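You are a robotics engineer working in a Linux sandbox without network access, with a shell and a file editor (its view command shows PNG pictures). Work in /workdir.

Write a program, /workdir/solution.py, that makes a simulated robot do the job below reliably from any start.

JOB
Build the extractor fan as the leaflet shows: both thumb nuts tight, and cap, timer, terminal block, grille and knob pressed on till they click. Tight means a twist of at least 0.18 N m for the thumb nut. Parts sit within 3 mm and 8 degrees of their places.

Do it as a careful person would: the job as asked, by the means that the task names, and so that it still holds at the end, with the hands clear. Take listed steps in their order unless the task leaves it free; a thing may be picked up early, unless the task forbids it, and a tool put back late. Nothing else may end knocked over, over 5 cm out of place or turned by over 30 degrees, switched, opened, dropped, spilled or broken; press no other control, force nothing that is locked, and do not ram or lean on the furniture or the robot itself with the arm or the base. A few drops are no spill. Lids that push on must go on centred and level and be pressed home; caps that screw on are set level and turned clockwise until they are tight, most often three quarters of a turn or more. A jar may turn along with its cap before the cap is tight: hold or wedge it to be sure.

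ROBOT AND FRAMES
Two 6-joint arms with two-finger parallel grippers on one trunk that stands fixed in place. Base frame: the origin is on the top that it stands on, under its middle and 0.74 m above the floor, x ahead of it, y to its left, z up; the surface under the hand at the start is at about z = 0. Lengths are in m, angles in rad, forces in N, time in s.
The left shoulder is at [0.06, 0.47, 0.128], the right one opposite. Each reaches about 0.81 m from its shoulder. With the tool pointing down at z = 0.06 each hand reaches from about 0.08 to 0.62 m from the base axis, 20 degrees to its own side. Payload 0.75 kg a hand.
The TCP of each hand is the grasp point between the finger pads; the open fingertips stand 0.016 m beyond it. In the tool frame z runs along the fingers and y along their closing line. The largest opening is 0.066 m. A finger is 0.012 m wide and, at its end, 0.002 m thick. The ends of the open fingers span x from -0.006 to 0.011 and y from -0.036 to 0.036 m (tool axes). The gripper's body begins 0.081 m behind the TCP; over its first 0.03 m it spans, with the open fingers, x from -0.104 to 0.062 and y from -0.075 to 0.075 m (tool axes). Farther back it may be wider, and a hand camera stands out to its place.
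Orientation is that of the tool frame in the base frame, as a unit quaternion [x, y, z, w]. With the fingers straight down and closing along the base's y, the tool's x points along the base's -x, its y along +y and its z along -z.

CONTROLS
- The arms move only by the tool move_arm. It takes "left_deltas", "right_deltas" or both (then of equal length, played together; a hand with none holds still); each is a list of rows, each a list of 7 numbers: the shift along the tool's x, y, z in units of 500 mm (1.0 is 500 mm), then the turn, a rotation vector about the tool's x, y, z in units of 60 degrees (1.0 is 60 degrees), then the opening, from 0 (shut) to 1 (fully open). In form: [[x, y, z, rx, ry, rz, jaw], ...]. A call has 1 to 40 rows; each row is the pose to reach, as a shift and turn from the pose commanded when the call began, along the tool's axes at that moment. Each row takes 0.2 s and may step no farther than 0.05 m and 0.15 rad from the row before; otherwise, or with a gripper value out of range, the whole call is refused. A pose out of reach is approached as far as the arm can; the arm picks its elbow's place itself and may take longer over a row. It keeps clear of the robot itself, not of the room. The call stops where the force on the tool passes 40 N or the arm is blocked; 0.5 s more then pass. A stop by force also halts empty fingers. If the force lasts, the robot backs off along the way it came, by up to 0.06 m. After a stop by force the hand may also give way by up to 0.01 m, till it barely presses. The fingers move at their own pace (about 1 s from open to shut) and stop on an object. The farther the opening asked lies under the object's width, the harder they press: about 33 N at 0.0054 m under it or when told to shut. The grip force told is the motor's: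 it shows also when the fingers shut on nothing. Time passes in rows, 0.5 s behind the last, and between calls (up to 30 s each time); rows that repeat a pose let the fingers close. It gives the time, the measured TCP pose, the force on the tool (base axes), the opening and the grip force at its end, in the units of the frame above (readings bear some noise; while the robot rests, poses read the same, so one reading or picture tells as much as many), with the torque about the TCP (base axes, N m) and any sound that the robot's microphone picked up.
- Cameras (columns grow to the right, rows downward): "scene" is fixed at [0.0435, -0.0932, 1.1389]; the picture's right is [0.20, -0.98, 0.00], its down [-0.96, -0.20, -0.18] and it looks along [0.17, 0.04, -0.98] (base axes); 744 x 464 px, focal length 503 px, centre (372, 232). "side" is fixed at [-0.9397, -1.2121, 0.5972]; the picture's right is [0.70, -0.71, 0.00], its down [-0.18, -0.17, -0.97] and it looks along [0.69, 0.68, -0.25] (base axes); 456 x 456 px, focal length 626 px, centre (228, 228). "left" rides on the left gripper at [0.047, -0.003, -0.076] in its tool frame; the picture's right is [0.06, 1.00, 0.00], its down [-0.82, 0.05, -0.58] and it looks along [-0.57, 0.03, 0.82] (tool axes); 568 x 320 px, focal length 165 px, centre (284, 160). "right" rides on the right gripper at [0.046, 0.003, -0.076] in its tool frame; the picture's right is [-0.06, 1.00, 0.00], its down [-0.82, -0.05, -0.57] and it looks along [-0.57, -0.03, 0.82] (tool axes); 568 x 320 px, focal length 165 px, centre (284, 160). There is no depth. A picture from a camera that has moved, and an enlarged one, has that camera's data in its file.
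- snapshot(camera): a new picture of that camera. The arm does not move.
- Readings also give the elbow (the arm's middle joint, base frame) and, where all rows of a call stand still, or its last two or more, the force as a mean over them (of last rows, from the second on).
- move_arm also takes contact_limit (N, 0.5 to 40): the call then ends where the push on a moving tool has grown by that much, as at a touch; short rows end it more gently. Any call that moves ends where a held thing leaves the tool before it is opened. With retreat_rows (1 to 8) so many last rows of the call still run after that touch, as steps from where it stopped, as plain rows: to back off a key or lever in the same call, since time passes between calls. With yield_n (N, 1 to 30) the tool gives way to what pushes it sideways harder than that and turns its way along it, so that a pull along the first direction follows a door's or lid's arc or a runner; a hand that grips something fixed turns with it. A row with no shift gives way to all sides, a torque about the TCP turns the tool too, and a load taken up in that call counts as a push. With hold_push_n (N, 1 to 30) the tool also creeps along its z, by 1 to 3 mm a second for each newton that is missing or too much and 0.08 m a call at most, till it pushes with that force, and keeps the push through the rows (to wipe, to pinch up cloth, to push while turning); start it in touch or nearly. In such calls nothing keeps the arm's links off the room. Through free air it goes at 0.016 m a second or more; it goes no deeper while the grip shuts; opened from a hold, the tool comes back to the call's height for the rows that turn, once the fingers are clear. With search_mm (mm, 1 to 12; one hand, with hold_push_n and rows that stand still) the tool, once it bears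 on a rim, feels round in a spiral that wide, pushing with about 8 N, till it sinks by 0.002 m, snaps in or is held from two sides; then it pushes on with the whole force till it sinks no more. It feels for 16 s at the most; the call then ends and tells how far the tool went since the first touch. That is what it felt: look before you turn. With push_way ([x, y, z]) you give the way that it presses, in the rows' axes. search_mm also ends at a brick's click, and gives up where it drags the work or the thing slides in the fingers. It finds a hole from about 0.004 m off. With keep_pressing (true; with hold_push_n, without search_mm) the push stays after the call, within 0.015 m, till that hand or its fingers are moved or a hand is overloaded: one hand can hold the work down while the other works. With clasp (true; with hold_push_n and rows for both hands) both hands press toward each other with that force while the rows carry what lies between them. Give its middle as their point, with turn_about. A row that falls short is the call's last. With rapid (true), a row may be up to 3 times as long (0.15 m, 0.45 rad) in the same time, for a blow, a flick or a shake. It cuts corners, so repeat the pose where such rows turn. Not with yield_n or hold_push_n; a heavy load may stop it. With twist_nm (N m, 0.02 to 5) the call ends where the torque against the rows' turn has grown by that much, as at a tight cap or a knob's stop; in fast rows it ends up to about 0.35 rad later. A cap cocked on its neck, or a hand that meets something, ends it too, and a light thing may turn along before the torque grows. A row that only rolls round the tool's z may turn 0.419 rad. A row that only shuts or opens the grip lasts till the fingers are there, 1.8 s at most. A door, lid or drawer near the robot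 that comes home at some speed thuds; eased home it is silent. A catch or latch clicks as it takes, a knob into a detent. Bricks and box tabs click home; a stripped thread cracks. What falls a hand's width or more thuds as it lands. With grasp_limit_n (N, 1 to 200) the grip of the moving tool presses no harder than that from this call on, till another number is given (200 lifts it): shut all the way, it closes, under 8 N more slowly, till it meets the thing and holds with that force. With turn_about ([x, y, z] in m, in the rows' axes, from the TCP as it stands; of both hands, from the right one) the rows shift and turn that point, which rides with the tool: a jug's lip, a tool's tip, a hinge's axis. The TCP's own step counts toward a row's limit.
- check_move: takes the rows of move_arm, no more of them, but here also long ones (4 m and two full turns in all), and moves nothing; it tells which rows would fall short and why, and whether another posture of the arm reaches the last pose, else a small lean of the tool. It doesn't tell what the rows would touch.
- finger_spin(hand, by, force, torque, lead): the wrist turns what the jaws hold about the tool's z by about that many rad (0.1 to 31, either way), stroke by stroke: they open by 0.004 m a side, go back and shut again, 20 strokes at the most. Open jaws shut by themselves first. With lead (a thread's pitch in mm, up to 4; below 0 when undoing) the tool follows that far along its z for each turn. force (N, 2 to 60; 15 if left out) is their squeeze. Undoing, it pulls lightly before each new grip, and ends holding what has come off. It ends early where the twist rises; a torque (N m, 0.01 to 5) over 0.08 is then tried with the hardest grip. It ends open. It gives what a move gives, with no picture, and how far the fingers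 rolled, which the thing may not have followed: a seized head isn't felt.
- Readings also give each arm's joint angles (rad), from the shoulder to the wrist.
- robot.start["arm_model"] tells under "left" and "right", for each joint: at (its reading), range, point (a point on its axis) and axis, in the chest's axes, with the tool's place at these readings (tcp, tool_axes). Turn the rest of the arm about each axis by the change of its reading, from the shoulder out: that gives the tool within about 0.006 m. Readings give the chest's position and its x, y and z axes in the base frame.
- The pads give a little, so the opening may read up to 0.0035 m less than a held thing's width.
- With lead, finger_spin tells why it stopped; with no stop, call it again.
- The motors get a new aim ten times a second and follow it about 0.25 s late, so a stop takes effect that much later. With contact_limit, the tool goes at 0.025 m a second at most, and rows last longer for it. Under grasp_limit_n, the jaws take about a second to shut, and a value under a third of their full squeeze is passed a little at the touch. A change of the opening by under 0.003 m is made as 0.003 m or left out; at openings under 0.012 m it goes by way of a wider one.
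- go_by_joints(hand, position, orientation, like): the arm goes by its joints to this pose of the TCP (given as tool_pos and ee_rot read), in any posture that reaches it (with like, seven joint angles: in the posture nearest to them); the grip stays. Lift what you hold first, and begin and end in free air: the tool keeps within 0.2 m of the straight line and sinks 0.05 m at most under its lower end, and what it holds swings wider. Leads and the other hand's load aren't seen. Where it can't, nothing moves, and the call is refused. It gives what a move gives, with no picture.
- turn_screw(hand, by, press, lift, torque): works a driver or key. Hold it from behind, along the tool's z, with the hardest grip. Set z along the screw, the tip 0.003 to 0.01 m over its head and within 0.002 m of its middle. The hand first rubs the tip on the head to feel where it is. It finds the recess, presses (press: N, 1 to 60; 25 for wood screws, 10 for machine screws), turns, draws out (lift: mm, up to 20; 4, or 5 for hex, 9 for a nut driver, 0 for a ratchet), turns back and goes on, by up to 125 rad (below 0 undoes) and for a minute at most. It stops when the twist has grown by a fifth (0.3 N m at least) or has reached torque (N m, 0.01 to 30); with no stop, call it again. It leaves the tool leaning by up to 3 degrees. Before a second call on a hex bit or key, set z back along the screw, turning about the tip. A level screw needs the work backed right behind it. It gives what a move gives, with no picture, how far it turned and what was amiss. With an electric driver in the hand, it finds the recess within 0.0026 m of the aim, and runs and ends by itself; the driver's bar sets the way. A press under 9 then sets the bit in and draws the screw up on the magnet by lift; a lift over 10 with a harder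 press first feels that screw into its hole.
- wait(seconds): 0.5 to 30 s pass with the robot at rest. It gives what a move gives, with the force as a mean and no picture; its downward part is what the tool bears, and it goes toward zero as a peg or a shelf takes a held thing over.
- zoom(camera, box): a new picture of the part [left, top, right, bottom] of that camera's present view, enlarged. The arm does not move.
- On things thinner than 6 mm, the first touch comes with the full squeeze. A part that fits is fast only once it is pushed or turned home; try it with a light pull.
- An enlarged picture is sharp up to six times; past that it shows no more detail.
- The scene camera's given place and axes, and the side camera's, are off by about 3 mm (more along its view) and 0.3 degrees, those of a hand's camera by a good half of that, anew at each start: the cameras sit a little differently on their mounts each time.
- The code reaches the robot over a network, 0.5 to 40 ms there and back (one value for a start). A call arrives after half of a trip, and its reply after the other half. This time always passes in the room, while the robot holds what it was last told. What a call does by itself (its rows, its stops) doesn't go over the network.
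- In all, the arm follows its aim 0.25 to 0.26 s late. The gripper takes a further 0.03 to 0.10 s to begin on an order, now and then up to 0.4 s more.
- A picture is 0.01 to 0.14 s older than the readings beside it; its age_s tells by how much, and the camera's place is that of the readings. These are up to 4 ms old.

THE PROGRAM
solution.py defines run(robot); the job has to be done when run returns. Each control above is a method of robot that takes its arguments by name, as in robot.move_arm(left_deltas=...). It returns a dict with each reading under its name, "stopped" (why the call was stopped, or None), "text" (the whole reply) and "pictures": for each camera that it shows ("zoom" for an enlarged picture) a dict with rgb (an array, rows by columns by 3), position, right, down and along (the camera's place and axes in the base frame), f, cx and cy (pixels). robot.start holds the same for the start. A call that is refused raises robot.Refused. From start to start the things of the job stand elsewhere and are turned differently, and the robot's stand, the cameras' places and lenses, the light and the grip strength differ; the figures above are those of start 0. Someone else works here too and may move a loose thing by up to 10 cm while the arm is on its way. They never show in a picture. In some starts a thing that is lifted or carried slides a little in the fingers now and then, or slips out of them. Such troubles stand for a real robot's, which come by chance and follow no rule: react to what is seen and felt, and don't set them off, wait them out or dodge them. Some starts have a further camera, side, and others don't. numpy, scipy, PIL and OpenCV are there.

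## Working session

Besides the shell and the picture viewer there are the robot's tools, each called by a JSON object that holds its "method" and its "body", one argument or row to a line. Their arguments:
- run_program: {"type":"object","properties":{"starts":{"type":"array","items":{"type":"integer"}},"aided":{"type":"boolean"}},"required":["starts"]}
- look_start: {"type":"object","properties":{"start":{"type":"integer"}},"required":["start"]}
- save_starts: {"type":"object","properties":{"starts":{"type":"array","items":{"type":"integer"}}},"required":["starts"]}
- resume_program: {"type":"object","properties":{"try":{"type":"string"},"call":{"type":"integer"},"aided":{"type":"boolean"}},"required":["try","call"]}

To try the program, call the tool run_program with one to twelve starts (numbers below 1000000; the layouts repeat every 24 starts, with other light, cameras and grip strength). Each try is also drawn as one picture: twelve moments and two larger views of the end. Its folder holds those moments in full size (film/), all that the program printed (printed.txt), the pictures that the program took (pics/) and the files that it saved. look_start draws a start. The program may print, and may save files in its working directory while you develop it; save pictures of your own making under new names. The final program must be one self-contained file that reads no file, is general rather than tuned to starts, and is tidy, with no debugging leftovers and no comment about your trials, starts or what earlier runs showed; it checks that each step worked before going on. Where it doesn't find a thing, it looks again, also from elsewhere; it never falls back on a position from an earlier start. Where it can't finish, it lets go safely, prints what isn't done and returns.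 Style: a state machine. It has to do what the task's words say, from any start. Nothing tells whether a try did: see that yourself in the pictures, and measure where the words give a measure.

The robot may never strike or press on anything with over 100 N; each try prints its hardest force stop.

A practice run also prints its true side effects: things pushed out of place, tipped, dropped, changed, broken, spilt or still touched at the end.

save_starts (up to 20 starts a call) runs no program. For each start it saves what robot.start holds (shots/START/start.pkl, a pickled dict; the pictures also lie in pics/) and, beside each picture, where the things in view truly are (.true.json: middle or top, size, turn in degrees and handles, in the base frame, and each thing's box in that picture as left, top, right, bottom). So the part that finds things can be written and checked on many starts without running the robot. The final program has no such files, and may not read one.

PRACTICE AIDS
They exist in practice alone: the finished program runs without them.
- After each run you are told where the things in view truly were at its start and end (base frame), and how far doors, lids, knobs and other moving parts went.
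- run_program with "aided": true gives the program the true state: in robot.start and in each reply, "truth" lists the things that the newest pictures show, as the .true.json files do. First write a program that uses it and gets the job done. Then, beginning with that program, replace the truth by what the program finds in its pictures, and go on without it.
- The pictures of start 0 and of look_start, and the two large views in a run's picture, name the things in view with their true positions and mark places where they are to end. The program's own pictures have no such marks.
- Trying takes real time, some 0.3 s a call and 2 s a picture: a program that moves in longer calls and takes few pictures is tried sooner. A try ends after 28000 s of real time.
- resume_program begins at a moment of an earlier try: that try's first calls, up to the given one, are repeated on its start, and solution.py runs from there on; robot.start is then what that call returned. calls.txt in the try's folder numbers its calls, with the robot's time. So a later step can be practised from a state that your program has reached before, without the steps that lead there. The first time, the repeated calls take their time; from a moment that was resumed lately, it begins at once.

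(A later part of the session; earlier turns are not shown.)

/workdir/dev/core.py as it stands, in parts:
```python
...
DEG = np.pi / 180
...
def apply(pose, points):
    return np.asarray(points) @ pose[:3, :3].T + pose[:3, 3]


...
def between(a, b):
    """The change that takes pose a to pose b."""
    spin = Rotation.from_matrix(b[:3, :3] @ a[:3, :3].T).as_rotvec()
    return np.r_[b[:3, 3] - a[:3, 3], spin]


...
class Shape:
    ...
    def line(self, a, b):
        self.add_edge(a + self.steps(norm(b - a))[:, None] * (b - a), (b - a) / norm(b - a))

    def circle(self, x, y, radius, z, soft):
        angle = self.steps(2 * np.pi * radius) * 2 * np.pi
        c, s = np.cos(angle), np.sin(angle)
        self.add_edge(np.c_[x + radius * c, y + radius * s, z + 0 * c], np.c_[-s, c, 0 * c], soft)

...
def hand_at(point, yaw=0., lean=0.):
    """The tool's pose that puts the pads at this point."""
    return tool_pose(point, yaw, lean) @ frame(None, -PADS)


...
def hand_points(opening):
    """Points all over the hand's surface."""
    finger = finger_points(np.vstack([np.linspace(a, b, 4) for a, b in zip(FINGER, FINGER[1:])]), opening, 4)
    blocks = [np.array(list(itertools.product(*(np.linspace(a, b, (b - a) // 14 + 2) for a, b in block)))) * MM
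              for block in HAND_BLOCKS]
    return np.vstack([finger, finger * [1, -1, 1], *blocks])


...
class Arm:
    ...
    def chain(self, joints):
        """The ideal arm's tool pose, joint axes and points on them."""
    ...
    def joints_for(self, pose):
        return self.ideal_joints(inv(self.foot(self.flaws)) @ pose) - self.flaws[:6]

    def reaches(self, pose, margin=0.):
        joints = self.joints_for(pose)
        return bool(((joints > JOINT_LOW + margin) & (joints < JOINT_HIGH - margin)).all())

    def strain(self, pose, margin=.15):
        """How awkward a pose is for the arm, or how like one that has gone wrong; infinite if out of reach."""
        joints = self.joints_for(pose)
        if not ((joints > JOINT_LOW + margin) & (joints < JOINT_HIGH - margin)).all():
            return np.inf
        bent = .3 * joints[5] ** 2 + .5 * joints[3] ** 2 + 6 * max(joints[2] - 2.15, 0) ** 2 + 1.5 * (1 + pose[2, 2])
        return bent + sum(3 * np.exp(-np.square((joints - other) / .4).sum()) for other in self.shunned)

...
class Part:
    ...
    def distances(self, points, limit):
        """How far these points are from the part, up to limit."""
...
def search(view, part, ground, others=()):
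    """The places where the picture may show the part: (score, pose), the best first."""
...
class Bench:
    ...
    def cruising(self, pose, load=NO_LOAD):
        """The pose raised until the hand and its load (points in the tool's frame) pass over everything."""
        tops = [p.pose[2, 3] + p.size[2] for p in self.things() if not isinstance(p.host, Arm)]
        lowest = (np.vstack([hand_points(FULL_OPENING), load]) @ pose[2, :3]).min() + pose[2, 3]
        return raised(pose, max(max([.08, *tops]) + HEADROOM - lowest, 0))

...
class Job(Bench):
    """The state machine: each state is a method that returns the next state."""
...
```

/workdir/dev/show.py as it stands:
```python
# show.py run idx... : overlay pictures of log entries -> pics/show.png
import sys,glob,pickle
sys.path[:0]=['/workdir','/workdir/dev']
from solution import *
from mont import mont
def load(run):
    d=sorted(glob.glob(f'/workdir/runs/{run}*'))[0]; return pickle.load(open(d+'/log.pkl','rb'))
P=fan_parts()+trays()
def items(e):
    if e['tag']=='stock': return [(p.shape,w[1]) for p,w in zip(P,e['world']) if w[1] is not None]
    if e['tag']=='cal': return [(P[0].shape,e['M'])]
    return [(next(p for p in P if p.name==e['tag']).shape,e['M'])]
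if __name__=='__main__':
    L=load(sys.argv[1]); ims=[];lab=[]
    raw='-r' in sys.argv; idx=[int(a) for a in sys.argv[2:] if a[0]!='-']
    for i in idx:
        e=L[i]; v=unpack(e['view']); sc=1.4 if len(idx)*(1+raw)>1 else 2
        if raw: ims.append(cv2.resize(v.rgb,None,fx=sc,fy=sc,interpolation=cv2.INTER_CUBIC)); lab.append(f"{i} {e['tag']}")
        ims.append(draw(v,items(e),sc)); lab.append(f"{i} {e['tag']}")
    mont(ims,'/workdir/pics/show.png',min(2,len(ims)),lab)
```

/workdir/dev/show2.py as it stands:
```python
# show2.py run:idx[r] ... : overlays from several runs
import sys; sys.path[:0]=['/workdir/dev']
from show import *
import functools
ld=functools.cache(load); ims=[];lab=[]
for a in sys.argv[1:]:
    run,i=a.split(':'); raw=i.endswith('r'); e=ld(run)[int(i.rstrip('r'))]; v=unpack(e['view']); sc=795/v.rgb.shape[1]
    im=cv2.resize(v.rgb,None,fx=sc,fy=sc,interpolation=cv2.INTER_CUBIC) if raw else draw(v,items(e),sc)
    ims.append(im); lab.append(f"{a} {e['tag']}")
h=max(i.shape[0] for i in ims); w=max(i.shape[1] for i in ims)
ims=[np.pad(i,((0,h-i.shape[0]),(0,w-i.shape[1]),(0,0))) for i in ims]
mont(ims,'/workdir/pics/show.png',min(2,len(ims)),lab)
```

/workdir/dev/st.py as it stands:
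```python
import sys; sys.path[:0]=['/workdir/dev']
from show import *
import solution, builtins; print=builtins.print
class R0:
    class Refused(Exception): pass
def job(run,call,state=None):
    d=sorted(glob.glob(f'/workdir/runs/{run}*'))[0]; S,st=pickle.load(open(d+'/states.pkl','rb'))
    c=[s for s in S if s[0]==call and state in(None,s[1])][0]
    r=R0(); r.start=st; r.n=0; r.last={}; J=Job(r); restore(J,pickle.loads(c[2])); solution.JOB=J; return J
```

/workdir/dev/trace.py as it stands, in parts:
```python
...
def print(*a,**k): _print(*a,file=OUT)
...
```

View /workdir/pics/show.png

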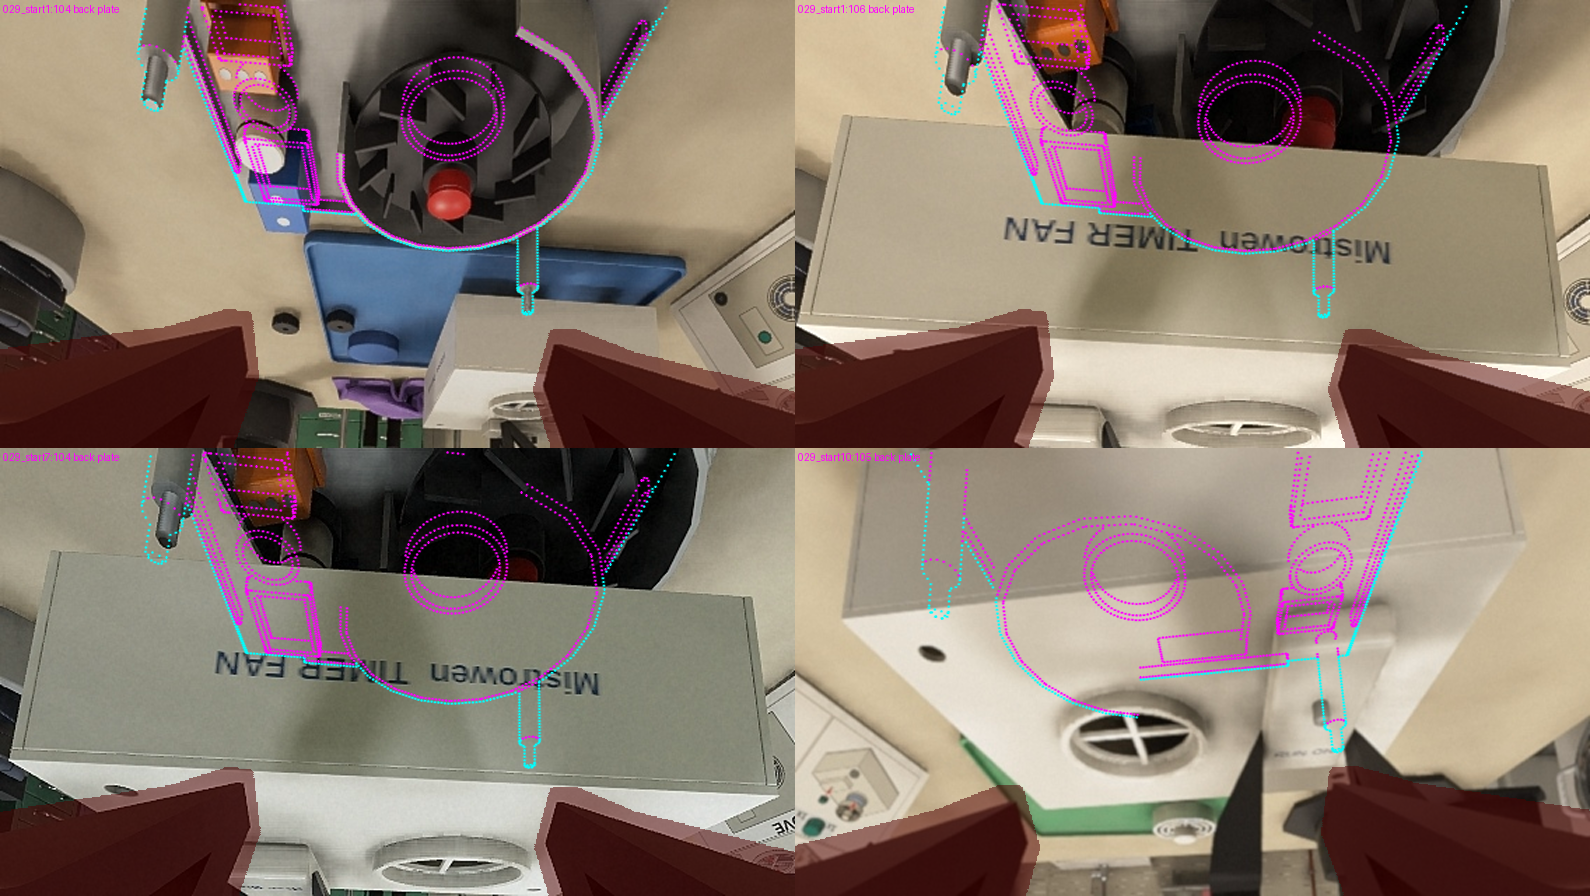

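```bash
cd /workdir; cat > dev/scat.py <<'EOF'
import numpy as np, cv2
COL=dict(k=(0,0,0),r=(0,0,220),b=(220,60,0),g=(0,150,0),m=(200,0,200))
def scat(x,y,c,xl,yl,title,w=390,h=300):
    im=np.full((h,w,3),255,np.uint8); X=lambda v:int((v-xl[0])/(xl[1]-xl[0])*w); Y=lambda v:int(h-(v-yl[0])/(yl[1]-yl[0])*h)
    for v in np.linspace(*xl,11): cv2.line(im,(X(v),0),(X(v),h),(215,)*3); cv2.putText(im,'%g'%round(v,2),(X(v)+1,h-3),0,.3,(0,0,0))
    for v in np.linspace(*yl,11): cv2.line(im,(0,Y(v)),(w,Y(v)),(215,)*3); cv2.putText(im,'%g'%round(v,2),(1,Y(v)-2),0,.3,(0,0,0))
    for a,b,k in zip(x,y,c): cv2.circle(im,(X(a),Y(b)),1+(k=='k'),COL[k],-1)
    cv2.putText(im,title,(40,14),0,.45,(0,0,0)); cv2.rectangle(im,(0,0),(w-1,h-1),(0,0,0)); return im
def grid(ims,n,path='/workdir/pics/show.png'):
    ims=ims+[ims[0]*0]*(-len(ims)%n); cv2.imwrite(path,np.vstack([np.hstack(ims[i:i+n]) for i in range(0,len(ims),n)]))
EOF
cat > dev/t26.py <<'EOF'
import sys; sys.path[:0]=['/workdir/dev']
from st import *
from scat import scat,grid
J=job('029_start2',0); R=[]
for d in sorted(glob.glob('runs/029_start*')):
    for m in pickle.load(open(d+'/moves.pkl','rb')):
        if m['by'] not in('travel','creep'): continue
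        A=getattr(J,m['side']); a=np.vstack([m['aim0'],m['aims']]); q=m['q1']
        T,axes,pts=A.chain(q); reach=norm((pts[3]-A.shoulder)[:2]); fore=(pts[3]-pts[2])[:2]@(pts[3]-A.shoulder)[:2]/reach
        R.append(dict(run=d[-2:],side=m['side'],by=m['by'],held=m['held'],r=q-a[-1],dq=q-m['q0'],last=a[-1]-a[max(-4,-len(a))],reach=reach,fore=fore,r0=m['q0']-a[0],da=a[-1]-a[0]))
pickle.dump(R,open('/tmp/R.pkl','wb')); ims=[]
for j in range(6):
    S=[x for x in R if x['by']=='travel' and abs(x['last'][j])>.02]
    ims.append(scat([x['reach'] for x in S],[x['r'][j]*1e3 for x in S],['k' if x['held']=='hood' else 'r' if x['last'][j]>0 else 'b' for x in S],(.1,.6),(-40,60) if j in(1,2) else (-25,25),f'travel j{j}: q-aim vs reach'))
for j in range(6):
    S=[x for x in R if x['by']=='creep']; sg=lambda x:(0,.038*x['reach'],.004,0,0,0)[j]; L=50 if j in(1,2) else 20
    ims.append(scat([(x['da'][j]-x['r0'][j]+sg(x))*1e3 for x in S],[x['dq'][j]*1e3 for x in S],['k' if x['held']=='hood' else 'g' if x['side']=='left' else 'm' for x in S],(-L,L),(-L,L),f'creep j{j}: dq vs aim+sag-q0'))
grid(ims,4)
EOF
python dev/t26.py 2>&1 | tail -3
```

```text
(no output)
```

View /workdir/pics/show.png

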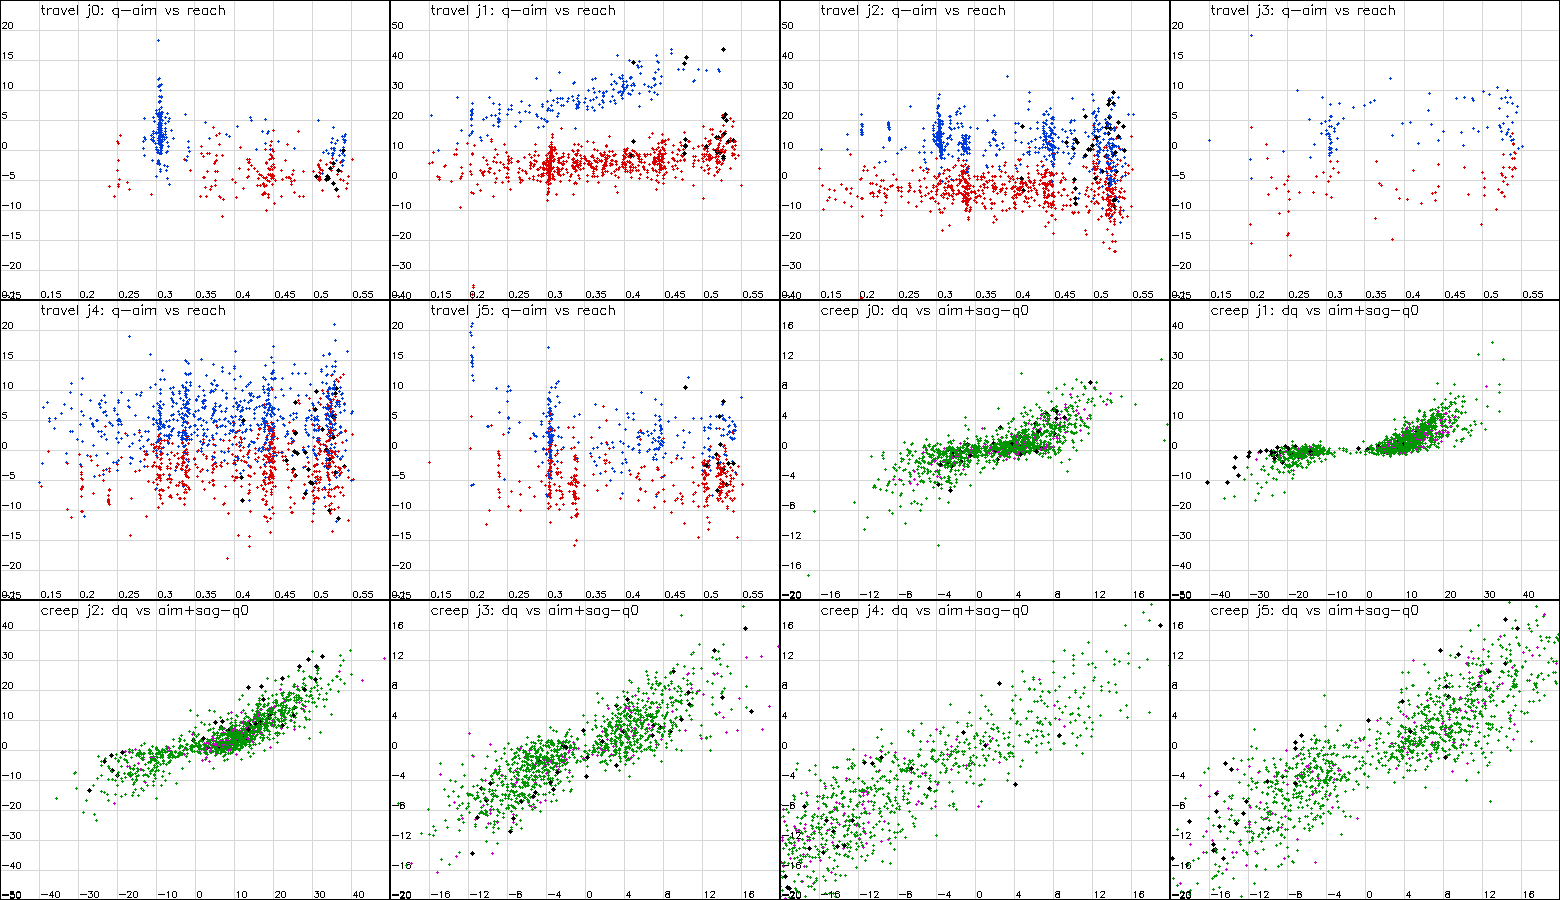

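```bash
cd /workdir; python - <<'EOF'
import glob,re,collections,numpy as np
n=collections.Counter(); fin=[]; z=[]
for f in glob.glob('runs/029*/trace.txt'):
    for l in open(f):
        m=re.search(r'settle ([\d. ]+)\[(.*)\]',l)
        if m: e=list(map(float,m[1].split())); n[len(e)]+=1; fin.append(e[-1]); z.append(float(m[2].split()[2]))
print(sorted(n.items()),np.percentile(fin,[50,75,90,97,100]),np.percentile(z,[0,3,10,50,90,97,100]))
EOF
for s in 1 2 4 6 7 9 10 12; do echo "== $s: $(grep -v '^ \|^\[\|in place' runs/029_start$s/trace.txt | uniq -c | cut -c5-60 | head -6| paste -sd'|')"; grep '^\[' runs/029_start$s/trace.txt | grep ' press \| relay \| sweep ' | cut -d' ' -f2,3 | uniq -c | awk '{printf "%s %s x%s, ",$2,$3,$1}'; echo; done; sed -n '/mount terminal/,/recover/p' runs/029_start2/trace.txt | cut -c1-110 | head -34
```

```text
[(2, 204), (3, 100), (4, 76), (5, 33), (7, 2), (8, 4), (9, 2), (10, 3)] [0.6 0.8 1.  1.2 2. ] [-5.8   -2.731 -1.5   -0.2    1.     1.6    3.6  ]
== 1:   1 hood: the back plate is not where it was| 16 hood: there is no way to take it|  1 Not done: hood, thumb nut, thumb nut, filter pad, kn
relay terminal x2, 
== 2:   1 terminal block: it does not go in
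relay terminal x2, relay thumb x2, relay filter x1, 
== 4:   1 filter pad: stopped in row 5 (left hand): the held t|  1 Traceback (most recent call last):|  1 TypeError: can't multiply sequence by non-int of typ|  1 CRASH
relay terminal x1, relay timer x1, relay thumb x2, relay filter x1, 
== 6: 
relay terminal x1, relay timer x1, relay thumb x1, relay filter x1, 
== 7:   1 hood: the back plate is not where it was|  1 hood: stopped in row 5 (right hand): the held thing |  1 thumb nut: the thumb nut is not where it was|  1 filter pad: stopped in row 4 (right hand): the held |  1 Traceback (most recent call last):|  1 TypeError: can't multiply sequence by non-int of typ
relay terminal x1, relay timer x1, relay thumb x1, 
== 9: 
relay terminal x2, relay timer x1, relay thumb x2, relay filter x3, 
== 10:   1 hood: the back plate is not where it was
relay terminal x1, relay thumb x1, relay filter x1, 
== 12:   1 hood: the back plate is not where it was| 23 knob: a pose is out of reach|  1 Not done: knob, grille
relay terminal x1, relay timer x1, relay thumb x2, relay filter x1, 
[227] mount terminal block t=385
    load 72 terminal block 0.42 (0.91) [ 0.   0.5  0.3  0.1  0.3 -0.1]
    see 73 back plate 0.79 [ 0.1  0.6  0.3 -0.   0.   0.1]
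    see 74 back plate 0.78 [-0.   0.1  0.1 -0.  -0.   0.1]
    load 75 terminal block 0.62 (0.86) [ 0.4 -0.1 -0.7  0.1 -0.2 -0.2]
    settle 1.0 0.9 0.8 0.7 [-0.5 -0.5  0.2  0.1 -0.  -0.2]
    push 4.7 2 [ 0.9 -0.9 -3.2 -0.5 -0.2 -0. ] [ 0.5 -1.6  7.6] [-1.7, 3.7, 8.8]
    see 76 back plate 0.78 [-0.   0.1 -0.2 -0.   0.   0. ]
    load 77 terminal block 0.89 (0.89) [-0.3  0.2  0.4  0.1  0.2  0.1]
    settle 0.9 1.5 0.3 [-0.3 -0.2 -1.   0.3  0.2 -0.1]
    push 3.5 2 [-0.5  0.  -2.6 -0.5 -0.  -0.1] [-0.9 -0.3  7. ] [0.3, 0.0, 4.8]
    see 78 back plate 0.78 [ 0.  -0.5  0.3 -0.   0.  -0. ]
    load 79 terminal block 0.51 (0.90) [-0.5 -0.1 -0.4  0.1 -0.  -0. ]
    settle 0.7 0.7 1.0 0.8 [ 0.4  0.7 -0.8  0.2 -0.4 -0.1]
    push 3.7 2 [-0.1 -1.3 -2.3 -0.3  0.2  0. ] [ 1.4 -0.7  7.6] [0.5, -3.3, 7.1]
    see 80 back plate 0.77 [-0.2  0.2  0.  -0.  -0.  -0. ]
    load 81 terminal block 0.90 (0.90) [ 0.3 -0.   0.1  0.   0.   0. ]
    settle 0.5 0.3 [-0.3  0.2 -0.7 -0.3 -0.   0. ]
    push 3.8 2 [-0.2  0.4 -2.3  0.1 -0.1 -0. ] [-1.4  0.5  7.6] [1.5, -1.0, 8.3]
    see 82 back plate 0.78 [ 0.1  0.1 -0.5 -0.   0.  -0. ]
    load 83 terminal block 0.61 (0.90) [-0.1  0.   0.4  0.  -0.  -0. ]
    settle 1.8 2.2 0.6 [ 0.1 -0.6 -0.   0.1  0.1 -0. ]
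    push 4.5 2 [-0.1  0.7 -3.  -0.4 -0.1 -0.1] [0.  0.9 7.5] [-0.5, 2.2, 7.2]
    see 84 back plate 0.78 [-0.2 -0.1  0.1  0.   0.   0. ]
    load 85 terminal block 0.51 (0.90) [-0.  -0.3  0.2  0.   0.1  0.1]
    settle 0.7 1.4 0.8 1.2 1.0 [ 0.9  0.3  1.1  0.2 -0.2 -0.1]
    push 5.6 2 [-0.  -0.6 -4.5 -0.5 -0.2 -0. ] [ 1.1 -1.3  7.1] [0.4, -1.0, 3.9]
    see 86 back plate 0.78 [ 0.2 -0.   0.3 -0.   0.   0. ]
    load 87 terminal block 0.51 (0.89) [-0.   0.2 -0.4  0.  -0.   0. ]
    settle 1.6 1.1 0.8 1.0 [ 0.9  0.4 -0.4  0.  -0.2  0.3]
    push 4.1 2 [-0.1  0.3 -1.8  0.2  0.1 -0.1] [2.1 2.  8.4] [-1.0, 1.2, 15.5]
    see 88 back plate 0.78 [-0.1  0.1 -0.1 -0.  -0.   0. ]
    load 89 terminal block 0.89 (0.89) [ 0.  -0.1  0.   0.  -0.  -0. ]
    settle 0.6 0.2 [-0.1 -0.2  0.6 -0.2 -0.1 -0.3]
```

```bash
cd /workdir; cat > dev/t27.py <<'EOF'
import glob,re,collections,sys,numpy as np
sys.path[:0]=['/workdir/dev']
from scat import scat,grid
P=collections.defaultdict(list); N=collections.defaultdict(list)
ENTRY={'motor':7.1,'impeller':27,'cap':8.5,'terminal':8.1,'capacitor':10.2,'timer':8.1,'hood':15,'thumb':12,'filter':8.5,'knob':9,'grille':7}
for f in sorted(sum((glob.glob(f'runs/{a}*/trace.txt') for a in sys.argv[1:]),[])):
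    part=None; prev=''
    for l in open(f):
        if l[0]=='[':
            w=l.split(); part=w[2] if w[1]=='mount' else None
            if part: N[part].append(0)
        elif part and l.startswith('    push') and prev.startswith('    settle'):
            b=re.findall(r'\[([^\]]*)\]',l); x,y,z=map(float,b[1].split()); P[part].append((x,y,z<ENTRY[part]-1.2,z)); N[part][-1]+=1
        prev=l
for k in N: print(k,N[k],'z in',[p[3] for p in P[k] if p[2]][:9],'z out',[p[3] for p in P[k] if not p[2]][:9])
grid([scat([p[0] for p in v],[p[1] for p in v],['k' if p[2] else 'r' for p in v],(-2.5,2.5),(-2.5,2.5),k,300,300) for k,v in P.items()],6)
EOF
python dev/t27.py 029
```

```text
motor [2, 1, 1, 1, 1, 1, 1, 1] z in [3.0, 5.5, 3.9, 4.8, 0.6, 2.8, 3.7, 2.7] z out [6.0]
impeller [1, 1, 1, 1, 1, 1, 1, 1] z in [24.0, 23.3, 24.6, 23.9, 24.9, 24.0, 22.8, 23.9] z out []
cap [1, 1, 1, 2, 1, 1, 1, 1] z in [4.5, 6.9, 6.7, 4.3, 7.1, 5.0, 6.0, 6.9] z out [7.6]
terminal [1, 1, 1, 10, 1, 2, 1, 1, 2] z in [6.3, 6.8, 6.7, 6.8, 6.7, 5.3, 6.2] z out [6.9, 7.6, 7.0, 7.6, 7.6, 7.5, 7.1, 8.4, 7.1]
capacitor [1, 1, 1, 1, 1, 1, 1, 1] z in [6.5, 6.4, 6.6, 7.6, 8.2, 8.2, 7.4, 8.7] z out []
timer [1, 1, 1, 1, 1, 1, 1, 1] z in [6.6, 6.2, 5.9, 6.2, 6.3, 5.8, 6.1, 6.8] z out []
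hood [0, 3, 0, 0, 2, 1, 1, 1, 0, 1, 1] z in [12.5, 12.1, 12.4, 11.7, 10.2, 12.0, 11.8] z out [13.9, 15.2, 15.3]
thumb [2, 2, 1, 1, 1, 2, 1, 1, 1, 1, 1, 1, 1, 1] z in [9.5, 9.4, 8.7, 9.5, 9.7, 10.5, 9.4, 9.2, 8.1] z out [11.0, 11.8, 11.4]
filter [1, 1, 1, 1, 1, 1, 1, 1, 1] z in [4.7, 4.3, 5.8, 4.6, 4.7, 6.7, 6.0, 6.3, 5.6] z out []
knob [1, 1, 1, 1] z in [5.1, 7.4, 7.3, 4.8] z out []
grille [1, 1, 1, 2] z in [4.9, 3.5, 2.2, 4.9] z out [7.8]
```

View /workdir/pics/show.png

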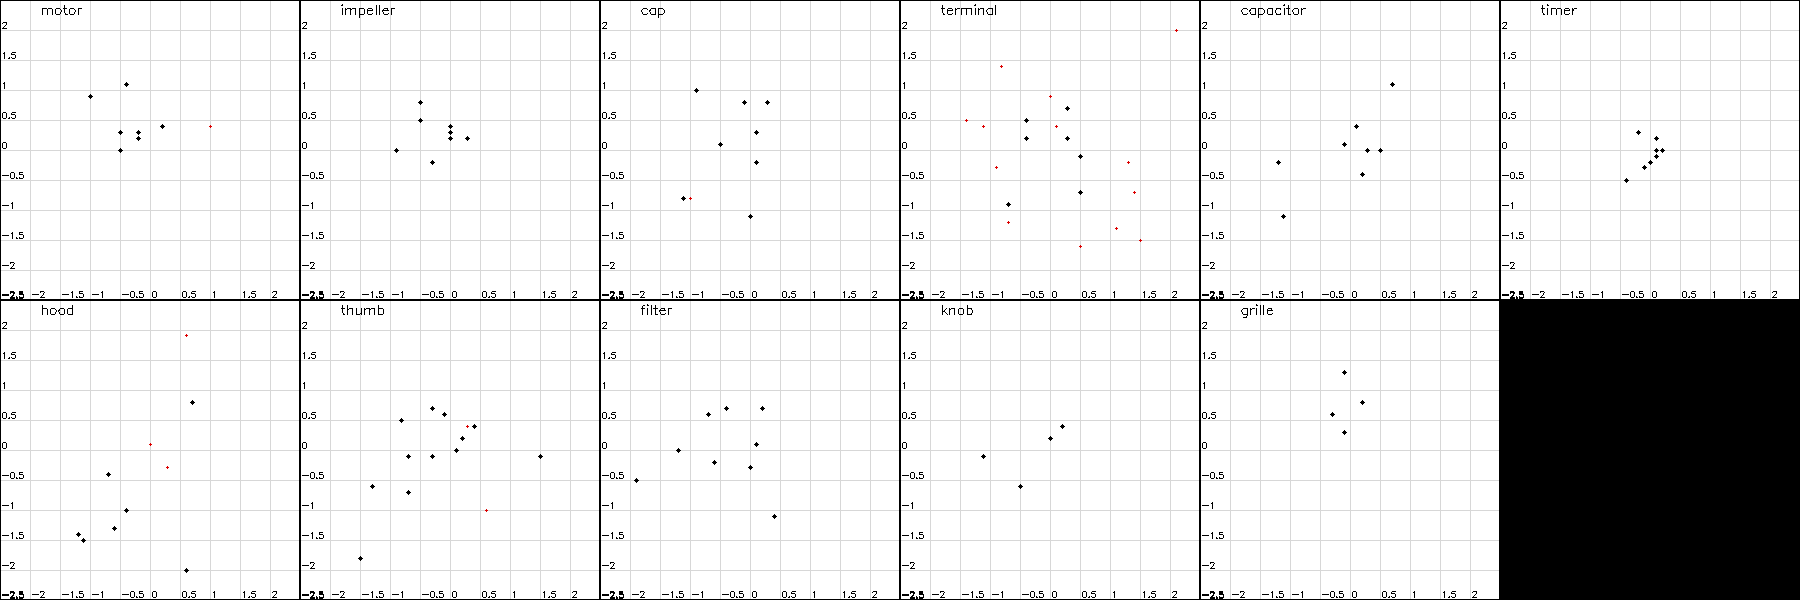

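```bash
cd /workdir; python - <<'EOF'
import glob,re,collections
D=collections.defaultdict(list)
for f in sorted(glob.glob('runs/029*/trace.txt')):
    part=None
    for l in open(f):
        if l[0]=='[':
            w=l.split(); part=w[2] if w[1]=='mount' else None
            if part: D[part].append([])
        elif part and l.startswith('    settle'): D[part][-1]=[]
        elif part and 'snap' in l: D[part][-1].append('*')
        elif part and l.startswith('    push'):
            b=re.findall(r'\[([^\]]*)\]',l); D[part][-1].append(b[1].split()[2])
for k in ('cap','terminal','timer','knob','grille','hood','thumb'): print(k,' | '.join(' '.join(x) for x in D[k]))
EOF
echo; sed -n '/inspect knob/,$p' runs/029_start12/trace.txt | cut -c1-120 | head -14;  echo; sed -n '/survey filter/,/Trace/p' runs/029_start4/trace.txt | cut -c1-140 | tail -22; echo;  sed -n '/survey filter/,/Trace/p' runs/029_start7/trace.txt | cut -c1-140 | tail -16
```

```text
cap 4.5 * 0.7 | 6.9 1.8 * 0.9 | 6.7 1.4 * 0.8 | 4.3 * 1.4 | 7.1 1.9 * 0.7 | 5. * 1.4 | 6. 1.4 * 0.3 | 6.9 * 0.4
terminal 6.3 -0.3 -0.5 -0.4 * -1.3 | 6.9 -0.1 -0.2 -0.3 * -1.2 | 6.8 0. -0.2 -0.4 -0.4 * -1.3 | 7.4 | 6.7 6.5 0.2 * -0.6 | 6.8 0.4 0.3 0.2 * -0.6 | 6.7 6.4 6.3 6.2 6. * -1.5 | 5.3 0.2 0. -0.1 -0.3 * -0.9 | 6.2 -0. -0.1 * -0.9
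timer 6.6 3.6 * -0.3 | 6.2 3.9 2.9 * -1.2 | 5.9 3.4 * -0.9 | 6.2 3.9 3. * -0.9 | 6.3 2.9 * 0.1 | 5.8 3.6 * -0.3 | 6.1 3.3 * -0.6 | 6.8 3. 1.7 * -1.4
knob 5.1 1.5 1.3 1.2 * 0.3 | 7.4 6.6 6.1 * -0.2 | 7.3 1.1 1. * 0. | 4.8 1.5 1.3 * 0.4
grille 4.9 0.9 0.8 0.7 0.6 * -0.2 | 3.5 1.3 1.3 1.2 1.2 * 0.2 | 2.2 0.8 0.7 0.6 0.5 * -0.3 | 4.9 1.2 1. 0.9 0.8 * 0.6
hood  | 12.5 2.1 |  |  | 12.1 0.2 | 12.4 1.4 | 11.7 1.9 | 10.2 4.8 |  | 12. 1.3 | 11.8 -0.2
thumb 9.5 5.8 | 9.4 6.5 | 8.7 5.2 | 9.5 6. | 9.7 5.2 | 10.5 5.8 | 9.4 5.6 | 9.2 5.1 | 8.1 4.8 | 10. 4.7 | 9.2 5.6 | 8.8 6.4 | 8. 5.6 | 8.8 6.

[863] inspect knob t=1515
    ! 865 ["left hand out of reach, approached as far as the arm can: row 8 (row 8: the arm would meet the robot's body;
knob: a pose is out of reach
[865] recover knob t=1523
[865] survey knob t=1523
    regain [ 1.2  5.3  7.2 -2.2 -3.5  1.8]
    stock 198 [('thumb nut', None), ('thumb nut', None)]
[870] inspect knob t=1532
    ! 872 ["left hand out of reach, approached as far as the arm can: row 3 (row 3: the arm would meet the robot's body;
knob: a pose is out of reach
[872] recover knob t=1538
[872] survey knob t=1538
    regain [ 0.4  6.7  9.2 -3.8 -5.1 -2.1]
    stock 199 [('thumb nut', None), ('thumb nut', None)]

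    see 181 filter pad 0.64 [-0.4 -0.4  3.6  0.1 -0.1 -0. ]
    settle 1.6 1.4 0.9 [ 0.1 -0.9 -0.8 -0.1  0.  -0.2]
    grip 0.0507 5.4
    load 182 filter pad 0.78 (0.82) [ 2.5 -0.9  0.   0.   0.1  0.1]
[843] relay filter pad t=1451
    load 183 filter pad 0.88 (0.90) [-0.2 -0.   0.4 -0.   0.  -0.7]
    load 184 filter pad 0.89 (0.91) [ 0.  -0.2 -1.   0.   0.1 -0.6]
    settle 0.8 1.3 [ 0.9  0.9  0.7 -0.1 -0.1  0. ]
    push 2.7 1.5 [-0.   0.4 -0.9  0.2 -0.1  0. ]  [0.2, 0.6, 7.5]
[854] inspect filter pad t=1465
    rec 185 filter pad 1 [('0.88', 'c0.92', [-0.0, -0.0, 1.0])] [0.2 0.3 1.8]
[856] plan filter pad t=1468
[856] pick filter pad t=1468
    see 186 filter pad 0.94 [-0.2  0.7 -0.1 -0.  -0.  -0. ]
    settle 0.7 1.3 0.6 [ 0.3 -0.5  2.1  0.1 -0.1 -0.3]
    grip 0.0526 5.7
    ! 867 ['stopped in row 5 (left hand): the held thing left the tool; the commanded pose is now the measured one']
filter pad: stopped in row 5 (left hand): the held thing left the tool; the commanded pose is now the measured one
[867] recover filter pad t=1490
[870] survey filter pad t=1494
    regain [ 0.5 17.  -0.6 -1.3  0.5  0.5]
Traceback (most recent call last):

[782] survey filter pad t=1403
    stock 182 [('thumb nut', None), ('thumb nut', None)]
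[787] inspect filter pad t=1417
    rec 183 filter pad 1 [('0.63', 'c0.95', [-0.0, -0.0, 1.0])] [ 1.6  1.  -2. ]
[789] plan filter pad t=1420
[789] pick filter pad t=1420
    see 184 filter pad 0.64 [-0.7 -0.6  2.8  0.1 -0.1  0. ]
    settle 0.4 1.1 0.5 [-0.1 -0.5 -0.3 -0.3  0.2 -0.1]
    grip 0.0508 2.2
    ! 797 ['stopped in row 4 (right hand): the held thing left the tool; the commanded pose is now the measured one']
filter pad: stopped in row 4 (right hand): the held thing left the tool; the commanded pose is now the measured one
[797] recover filter pad t=1436
[800] survey filter pad t=1440
    regain [-1.9 10.   8.1 -0.9 -2.7 -4.8]
Traceback (most recent call last):
```

```bash
cd /workdir; grep -h 'out of reach, app' runs/029_start12/trace.txt | cut -c1-420 | sort | uniq | head -3; echo; for s in 2 4 6 7 9 10 12; do echo "== $s"; sed -n '/survey filter/,/survey knob/p' runs/029_start$s/trace.txt | grep -B1 -A1 '^    grip\|^\[.*relay\|^\[.*check' | grep -v '^--' | sed 's/filter pad//; s/  */ /g' | cut -c1-70 | grep -v 'see\|push' | paste -sd'|' | cut -c1-700; done
```

```text
    ! 1005 ["left hand out of reach, approached as far as the arm can: row 8 (row 8: the arm would meet the robot's body; short by 0.007 m and 0.0 rad)"]
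    ! 1012 ["left hand out of reach, approached as far as the arm can: row 3 (row 3: the arm would meet the robot's body; short by 0.018 m and 0.0 rad)"]
    ! 1019 ["left hand out of reach, approached as far as the arm can: row 8 (row 8: the arm would meet the robot's body; short by 0.007 m and 0.0 rad)"]

== 2
 settle 1.5 1.9 0.9 [-0.8 0.5 -0.1 0. 0.2 0.1]| grip 0.0508 2.3| load 208 0.94 (0.95) [ 0.5 0.3 -0.1 0.1 -0. 1. ]|[916] relay t=1516| load 209 0.88 (0.88) [-0.2 0.1 -0.3 0. 0.1 1.5]| settle 0.2 1.4 1.4 0.6 [-0.4 0.4 -0.9 0.3 0.2 0.2]| grip 0.0511 4.6| load 213 0.88 (0.93) [-0.3 -1.6 -0.2 -0. 0.2 0.4]|[957] check t=1575
== 4
 settle 1.6 1.4 0.9 [ 0.1 -0.9 -0.8 -0.1 0. -0.2]| grip 0.0507 5.4| load 182 0.78 (0.82) [ 2.5 -0.9 0. 0. 0.1 0.1]|[843] relay t=1451| load 183 0.88 (0.90) [-0.2 -0. 0.4 -0. 0. -0.7]| settle 0.7 1.3 0.6 [ 0.3 -0.5 2.1 0.1 -0.1 -0.3]| grip 0.0526 5.7| ! 867 ['stopped in row 5 (left hand): the held thing left the tool; t
== 6
 settle 0.7 1.0 1.0 [ 0.8 -0.5 -0. -0.1 0. -0.1]| grip 0.0507 4.0| load 171 0.91 (0.91) [-3.3 0.3 -0.3 0.1 0.1 0.2]|[776] relay t=1341| load 172 0.92 (0.93) [-0.2 -0. 0.2 0. 0.1 -0.3]| settle 1.3 1.2 0.2 [-0.2 -0.1 -3.8 0.1 -0.1 -0.2]| grip 0.0513 4.0| load 176 0.93 (0.93) [-1.4 0.4 0.3 -0. 0.1 0.3]|[815] check t=1396
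== 7
 settle 0.4 1.1 0.5 [-0.1 -0.5 -0.3 -0.3 0.2 -0.1]| grip 0.0508 2.2| ! 797 ['stopped in row 4 (right hand): the held thing left the tool; 
== 9
 settle 0.4 0.6 [-0.2 -0.5 0.1 0.2 -0.2 0.1]| grip 0.0512 3.1| load 186 0.70 (0.71) [-0.2 -0.2 0.4 0.2 -0.2 3.8]|[830] relay t=1445| load 187 0.92 (0.92) [ 0.4 0.2 0.5 0.1 -0. 3.1]| settle 1.2 2.3 2.6 2.7 0.3 [-0.2 -0.2 -0.8 -0.1 0.1 0.3]| grip 0.0508 3.7| load 191 0.86 (0.94) [ 4.2 -0.4 0.1 -0.1 0.1 0.6]|[877] check t=1509| settle 0.8 1.5 0.6 [ 0.4 0.5 -1.3 0.2 -0. 0.3]| grip 0.0515 4.7| load 199 0.94 (0.95) [ 1.1 0.4 1.4 -0.3 -7.3 -3.2]|[903] check t=1535| settle 0.6 1.2 0.2 [ 0.2 0.1 -0.5 -0. -0.3 0.5]| grip 0.0505 3.4| load 207 0.89 (0.90) [-0.1 -0.7 1.4 0. 0. 1.2]|[914] relay t=1555| load 208 0.91 (0.91) [-1.4 0.5 1. -0.2 0.2 2.7]| settle 2.0 2.6 0.4 [ 0.4 -0.2 -0.3 0. -0.1 -0. ]| grip 
== 10
 settle 0.6 2.1 1.1 [-0.5 0.9 0. 0.2 0.1 0.3]| grip 0.0505 3.8| load 184 0.79 (0.79) [ 1.3 -0.9 -0.2 0.1 -0. 1.5]|[872] relay t=1509| load 185 0.89 (0.87) [0.1 0.4 0.2 0. 0.1 0.6]| settle 1.9 1.4 0.9 [ 0.2 0.9 -0.5 0.1 -0.1 -0.2]| grip 0.0518 9.4| load 189 0.85 (0.92) [ 0.1 -0.8 -0.3 -0. 0.2 0.4]|[912] check t=1566
== 12
 settle 0.1 0.9 [-0.7 0.7 0.1 0. 0.2 0.2]| grip 0.0505 2.7| load 185 0.82 (0.84) [ 0. 0.4 0.3 0. -0.1 -0.2]|[817] relay t=1451| load 186 0.88 (0.89) [ 0.3 -0.3 -0. -0. 0.1 -0.1]| settle 0.8 0.7 [-0.7 -0.3 0.4 -0. -0. -0. ]| grip 0.053 8.3| load 190 0.96 (0.96) [-0.1 -0.7 0.7 -0. -0.1 0.3]|[859] check t=1511
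```

```bash
cd /workdir; sed -n '/\[8[56].\] mount filter/,/survey knob/p' runs/029_start9/trace.txt | sed 's/filter pad//; s/  */ /g' | cut -c1-100 | grep -v 'see.*hood\|settle' | head -30; python dev/show2.py 029_start9:195r 029_start9:196 029_start9:197 029_start9:203 029_start9:204 029_start2:217
```

```text
[857] mount t=1486
 load 192 0.84 (0.86) [ 0.4 -0.1 -0.4 0. 0.1 -0.3]
 load 195 0.81 (0.86) [-0.5 0.1 0.5 -0. 0.1 0.6]
 push 3.9 2 [-1.3 -0.3 -5.8 0.1 0.5 -0.1] [-1.9 -0.5 4.7] [-2.6, 4.0, 0.2]
[877] check t=1509
 see 197 0.93 [ 0.8 0.7 -2.1 -0.3 -0. -0.2]
[879] plan t=1509
[879] pick t=1509
 see 198 0.95 [ 0.1 -0.2 0.2 -0. -0. 0. ]
 grip 0.0515 4.7
 load 199 0.94 (0.95) [ 1.1 0.4 1.4 -0.3 -7.3 -3.2]
[888] mount t=1519
 load 200 0.95 (0.96) [ 0.7 -0. 0. 0.3 -1. -3.9]
 load 203 0.89 (0.90) [ 0.4 0. -0.6 0.1 0. -1. ]
 push 4.0 2 [-0.3 0.6 -3.7 0. -0. 0.2] [-0.4 0.7 6.7] [0.7, -0.7, 3.9]
 push 1.7 2 [-0. -0. -4. 0.3 0.3 0.1] [-0.5 0.8 2.8] [-2.2, 1.5, 4.1]
[903] check t=1535
 see 205 0.97 [ 0.2 -0.2 0.9 -2.3 -5.4 0. ]
[905] plan t=1535
[905] pick t=1535
 see 206 0.86 [-0.7 0.7 0.2 -0. -0. 0.1]
 grip 0.0505 3.4
 load 207 0.89 (0.90) [-0.1 -0.7 1.4 0. 0. 1.2]
[914] relay t=1555
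 load 208 0.91 (0.91) [-1.4 0.5 1. -0.2 0.2 2.7]
 load 209 0.83 (0.93) [-1.1 0.2 -0.5 -0.4 4.6 4.2]
 push 4.0 1.5 [ 0.6 -0.9 -2.5 -0.1 -0.1 -0.1] [2.4, -2.2, 5.9]
[925] inspect t=1570
 rec 210 1 [('0.95', 'c0.96', [-0.0, 0.0, 1.0])] [-0.5 0.3 1.8]
[927] plan t=1572
```

View /workdir/pics/show.png

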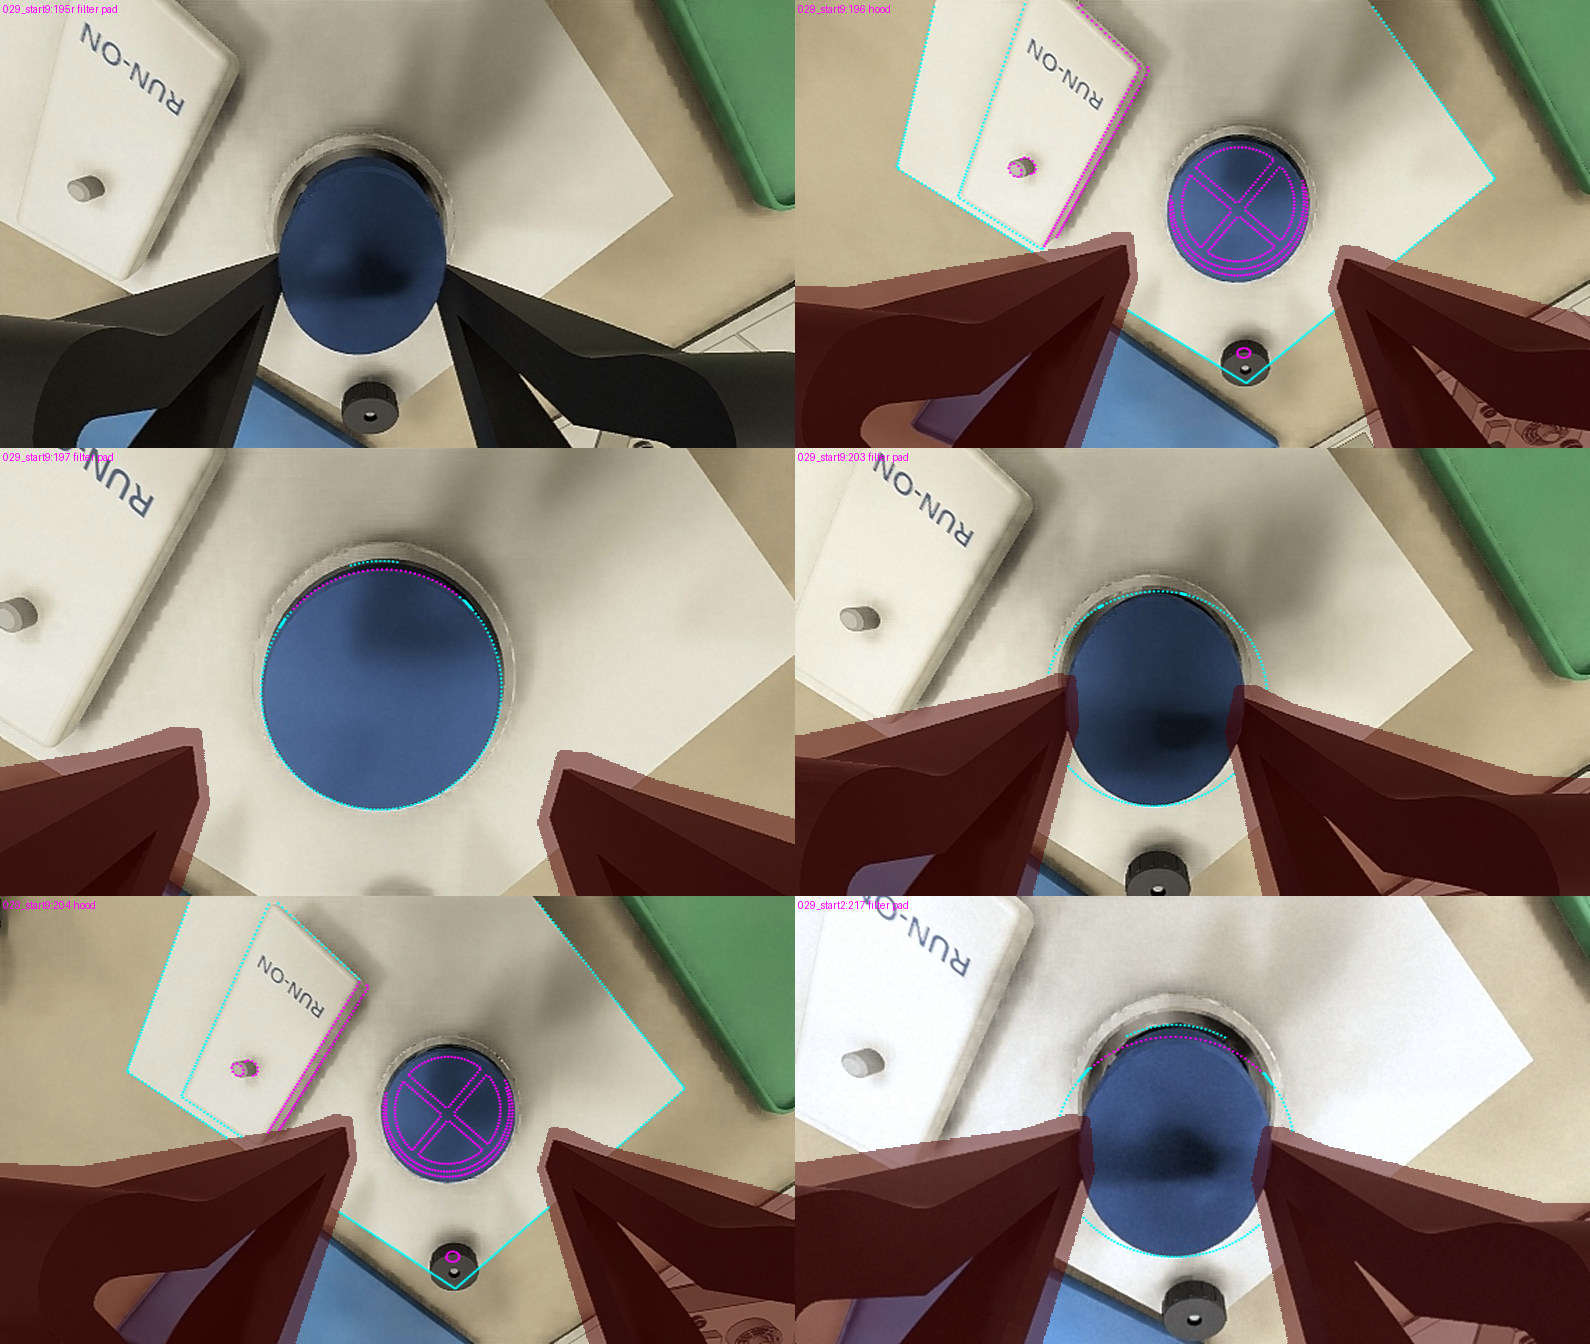

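```bash
cd /workdir; cp solution.py /tmp/sol_029.py; cat dev/core.py > solution.py; cat >> solution.py <<'EOF'

def run(robot):
    J=Job(robot); rng=np.random.default_rng(0); out=[]
    A=J.left; origin=inv(A.told); t0=time.time()
    while len(out)<700 and time.time()-t0<420:
        if rng.random()<.75:
            a=rng.uniform(-1.7,1.2); p=A.shoulder*[1,1,0]+rng.uniform(.1,.26)*np.array([np.cos(a),np.sin(a),0])
        else:
            a=rng.uniform(-.3,1.5); p=rng.uniform(.06,.2)*np.array([np.cos(a),np.sin(a),0])
        p[2]=rng.uniform(.012,.13); P=hand_at(p,rng.uniform(-np.pi,np.pi),rng.choice([0,0,0,25,45,-25,-40])*DEG)
        if A.strain(P)==np.inf or not A.reaches(J.cruising(P),.15): continue
        if J.fixed.distances(apply(P,hand_points(.066)),.1).min()<.0007 : continue
        q=A.joints_for(J.cruising(P)); mid=A.chain((q+A.joints)/2)[0]
        rows=[[*(between(np.eye(4),origin@X)/np.repeat([.5,np.pi/3],3)).tolist(),1.] for X in (mid,J.cruising(P),P)]
        try: t=robot.check_move(left_deltas=rows)['text']
        except robot.Refused as e: t='REF '+str(e)
        out.append((P,t))
    pickle.dump(out,open('chk.pkl','wb')); print(len(out))
EOF
```

```text
(no output)
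```

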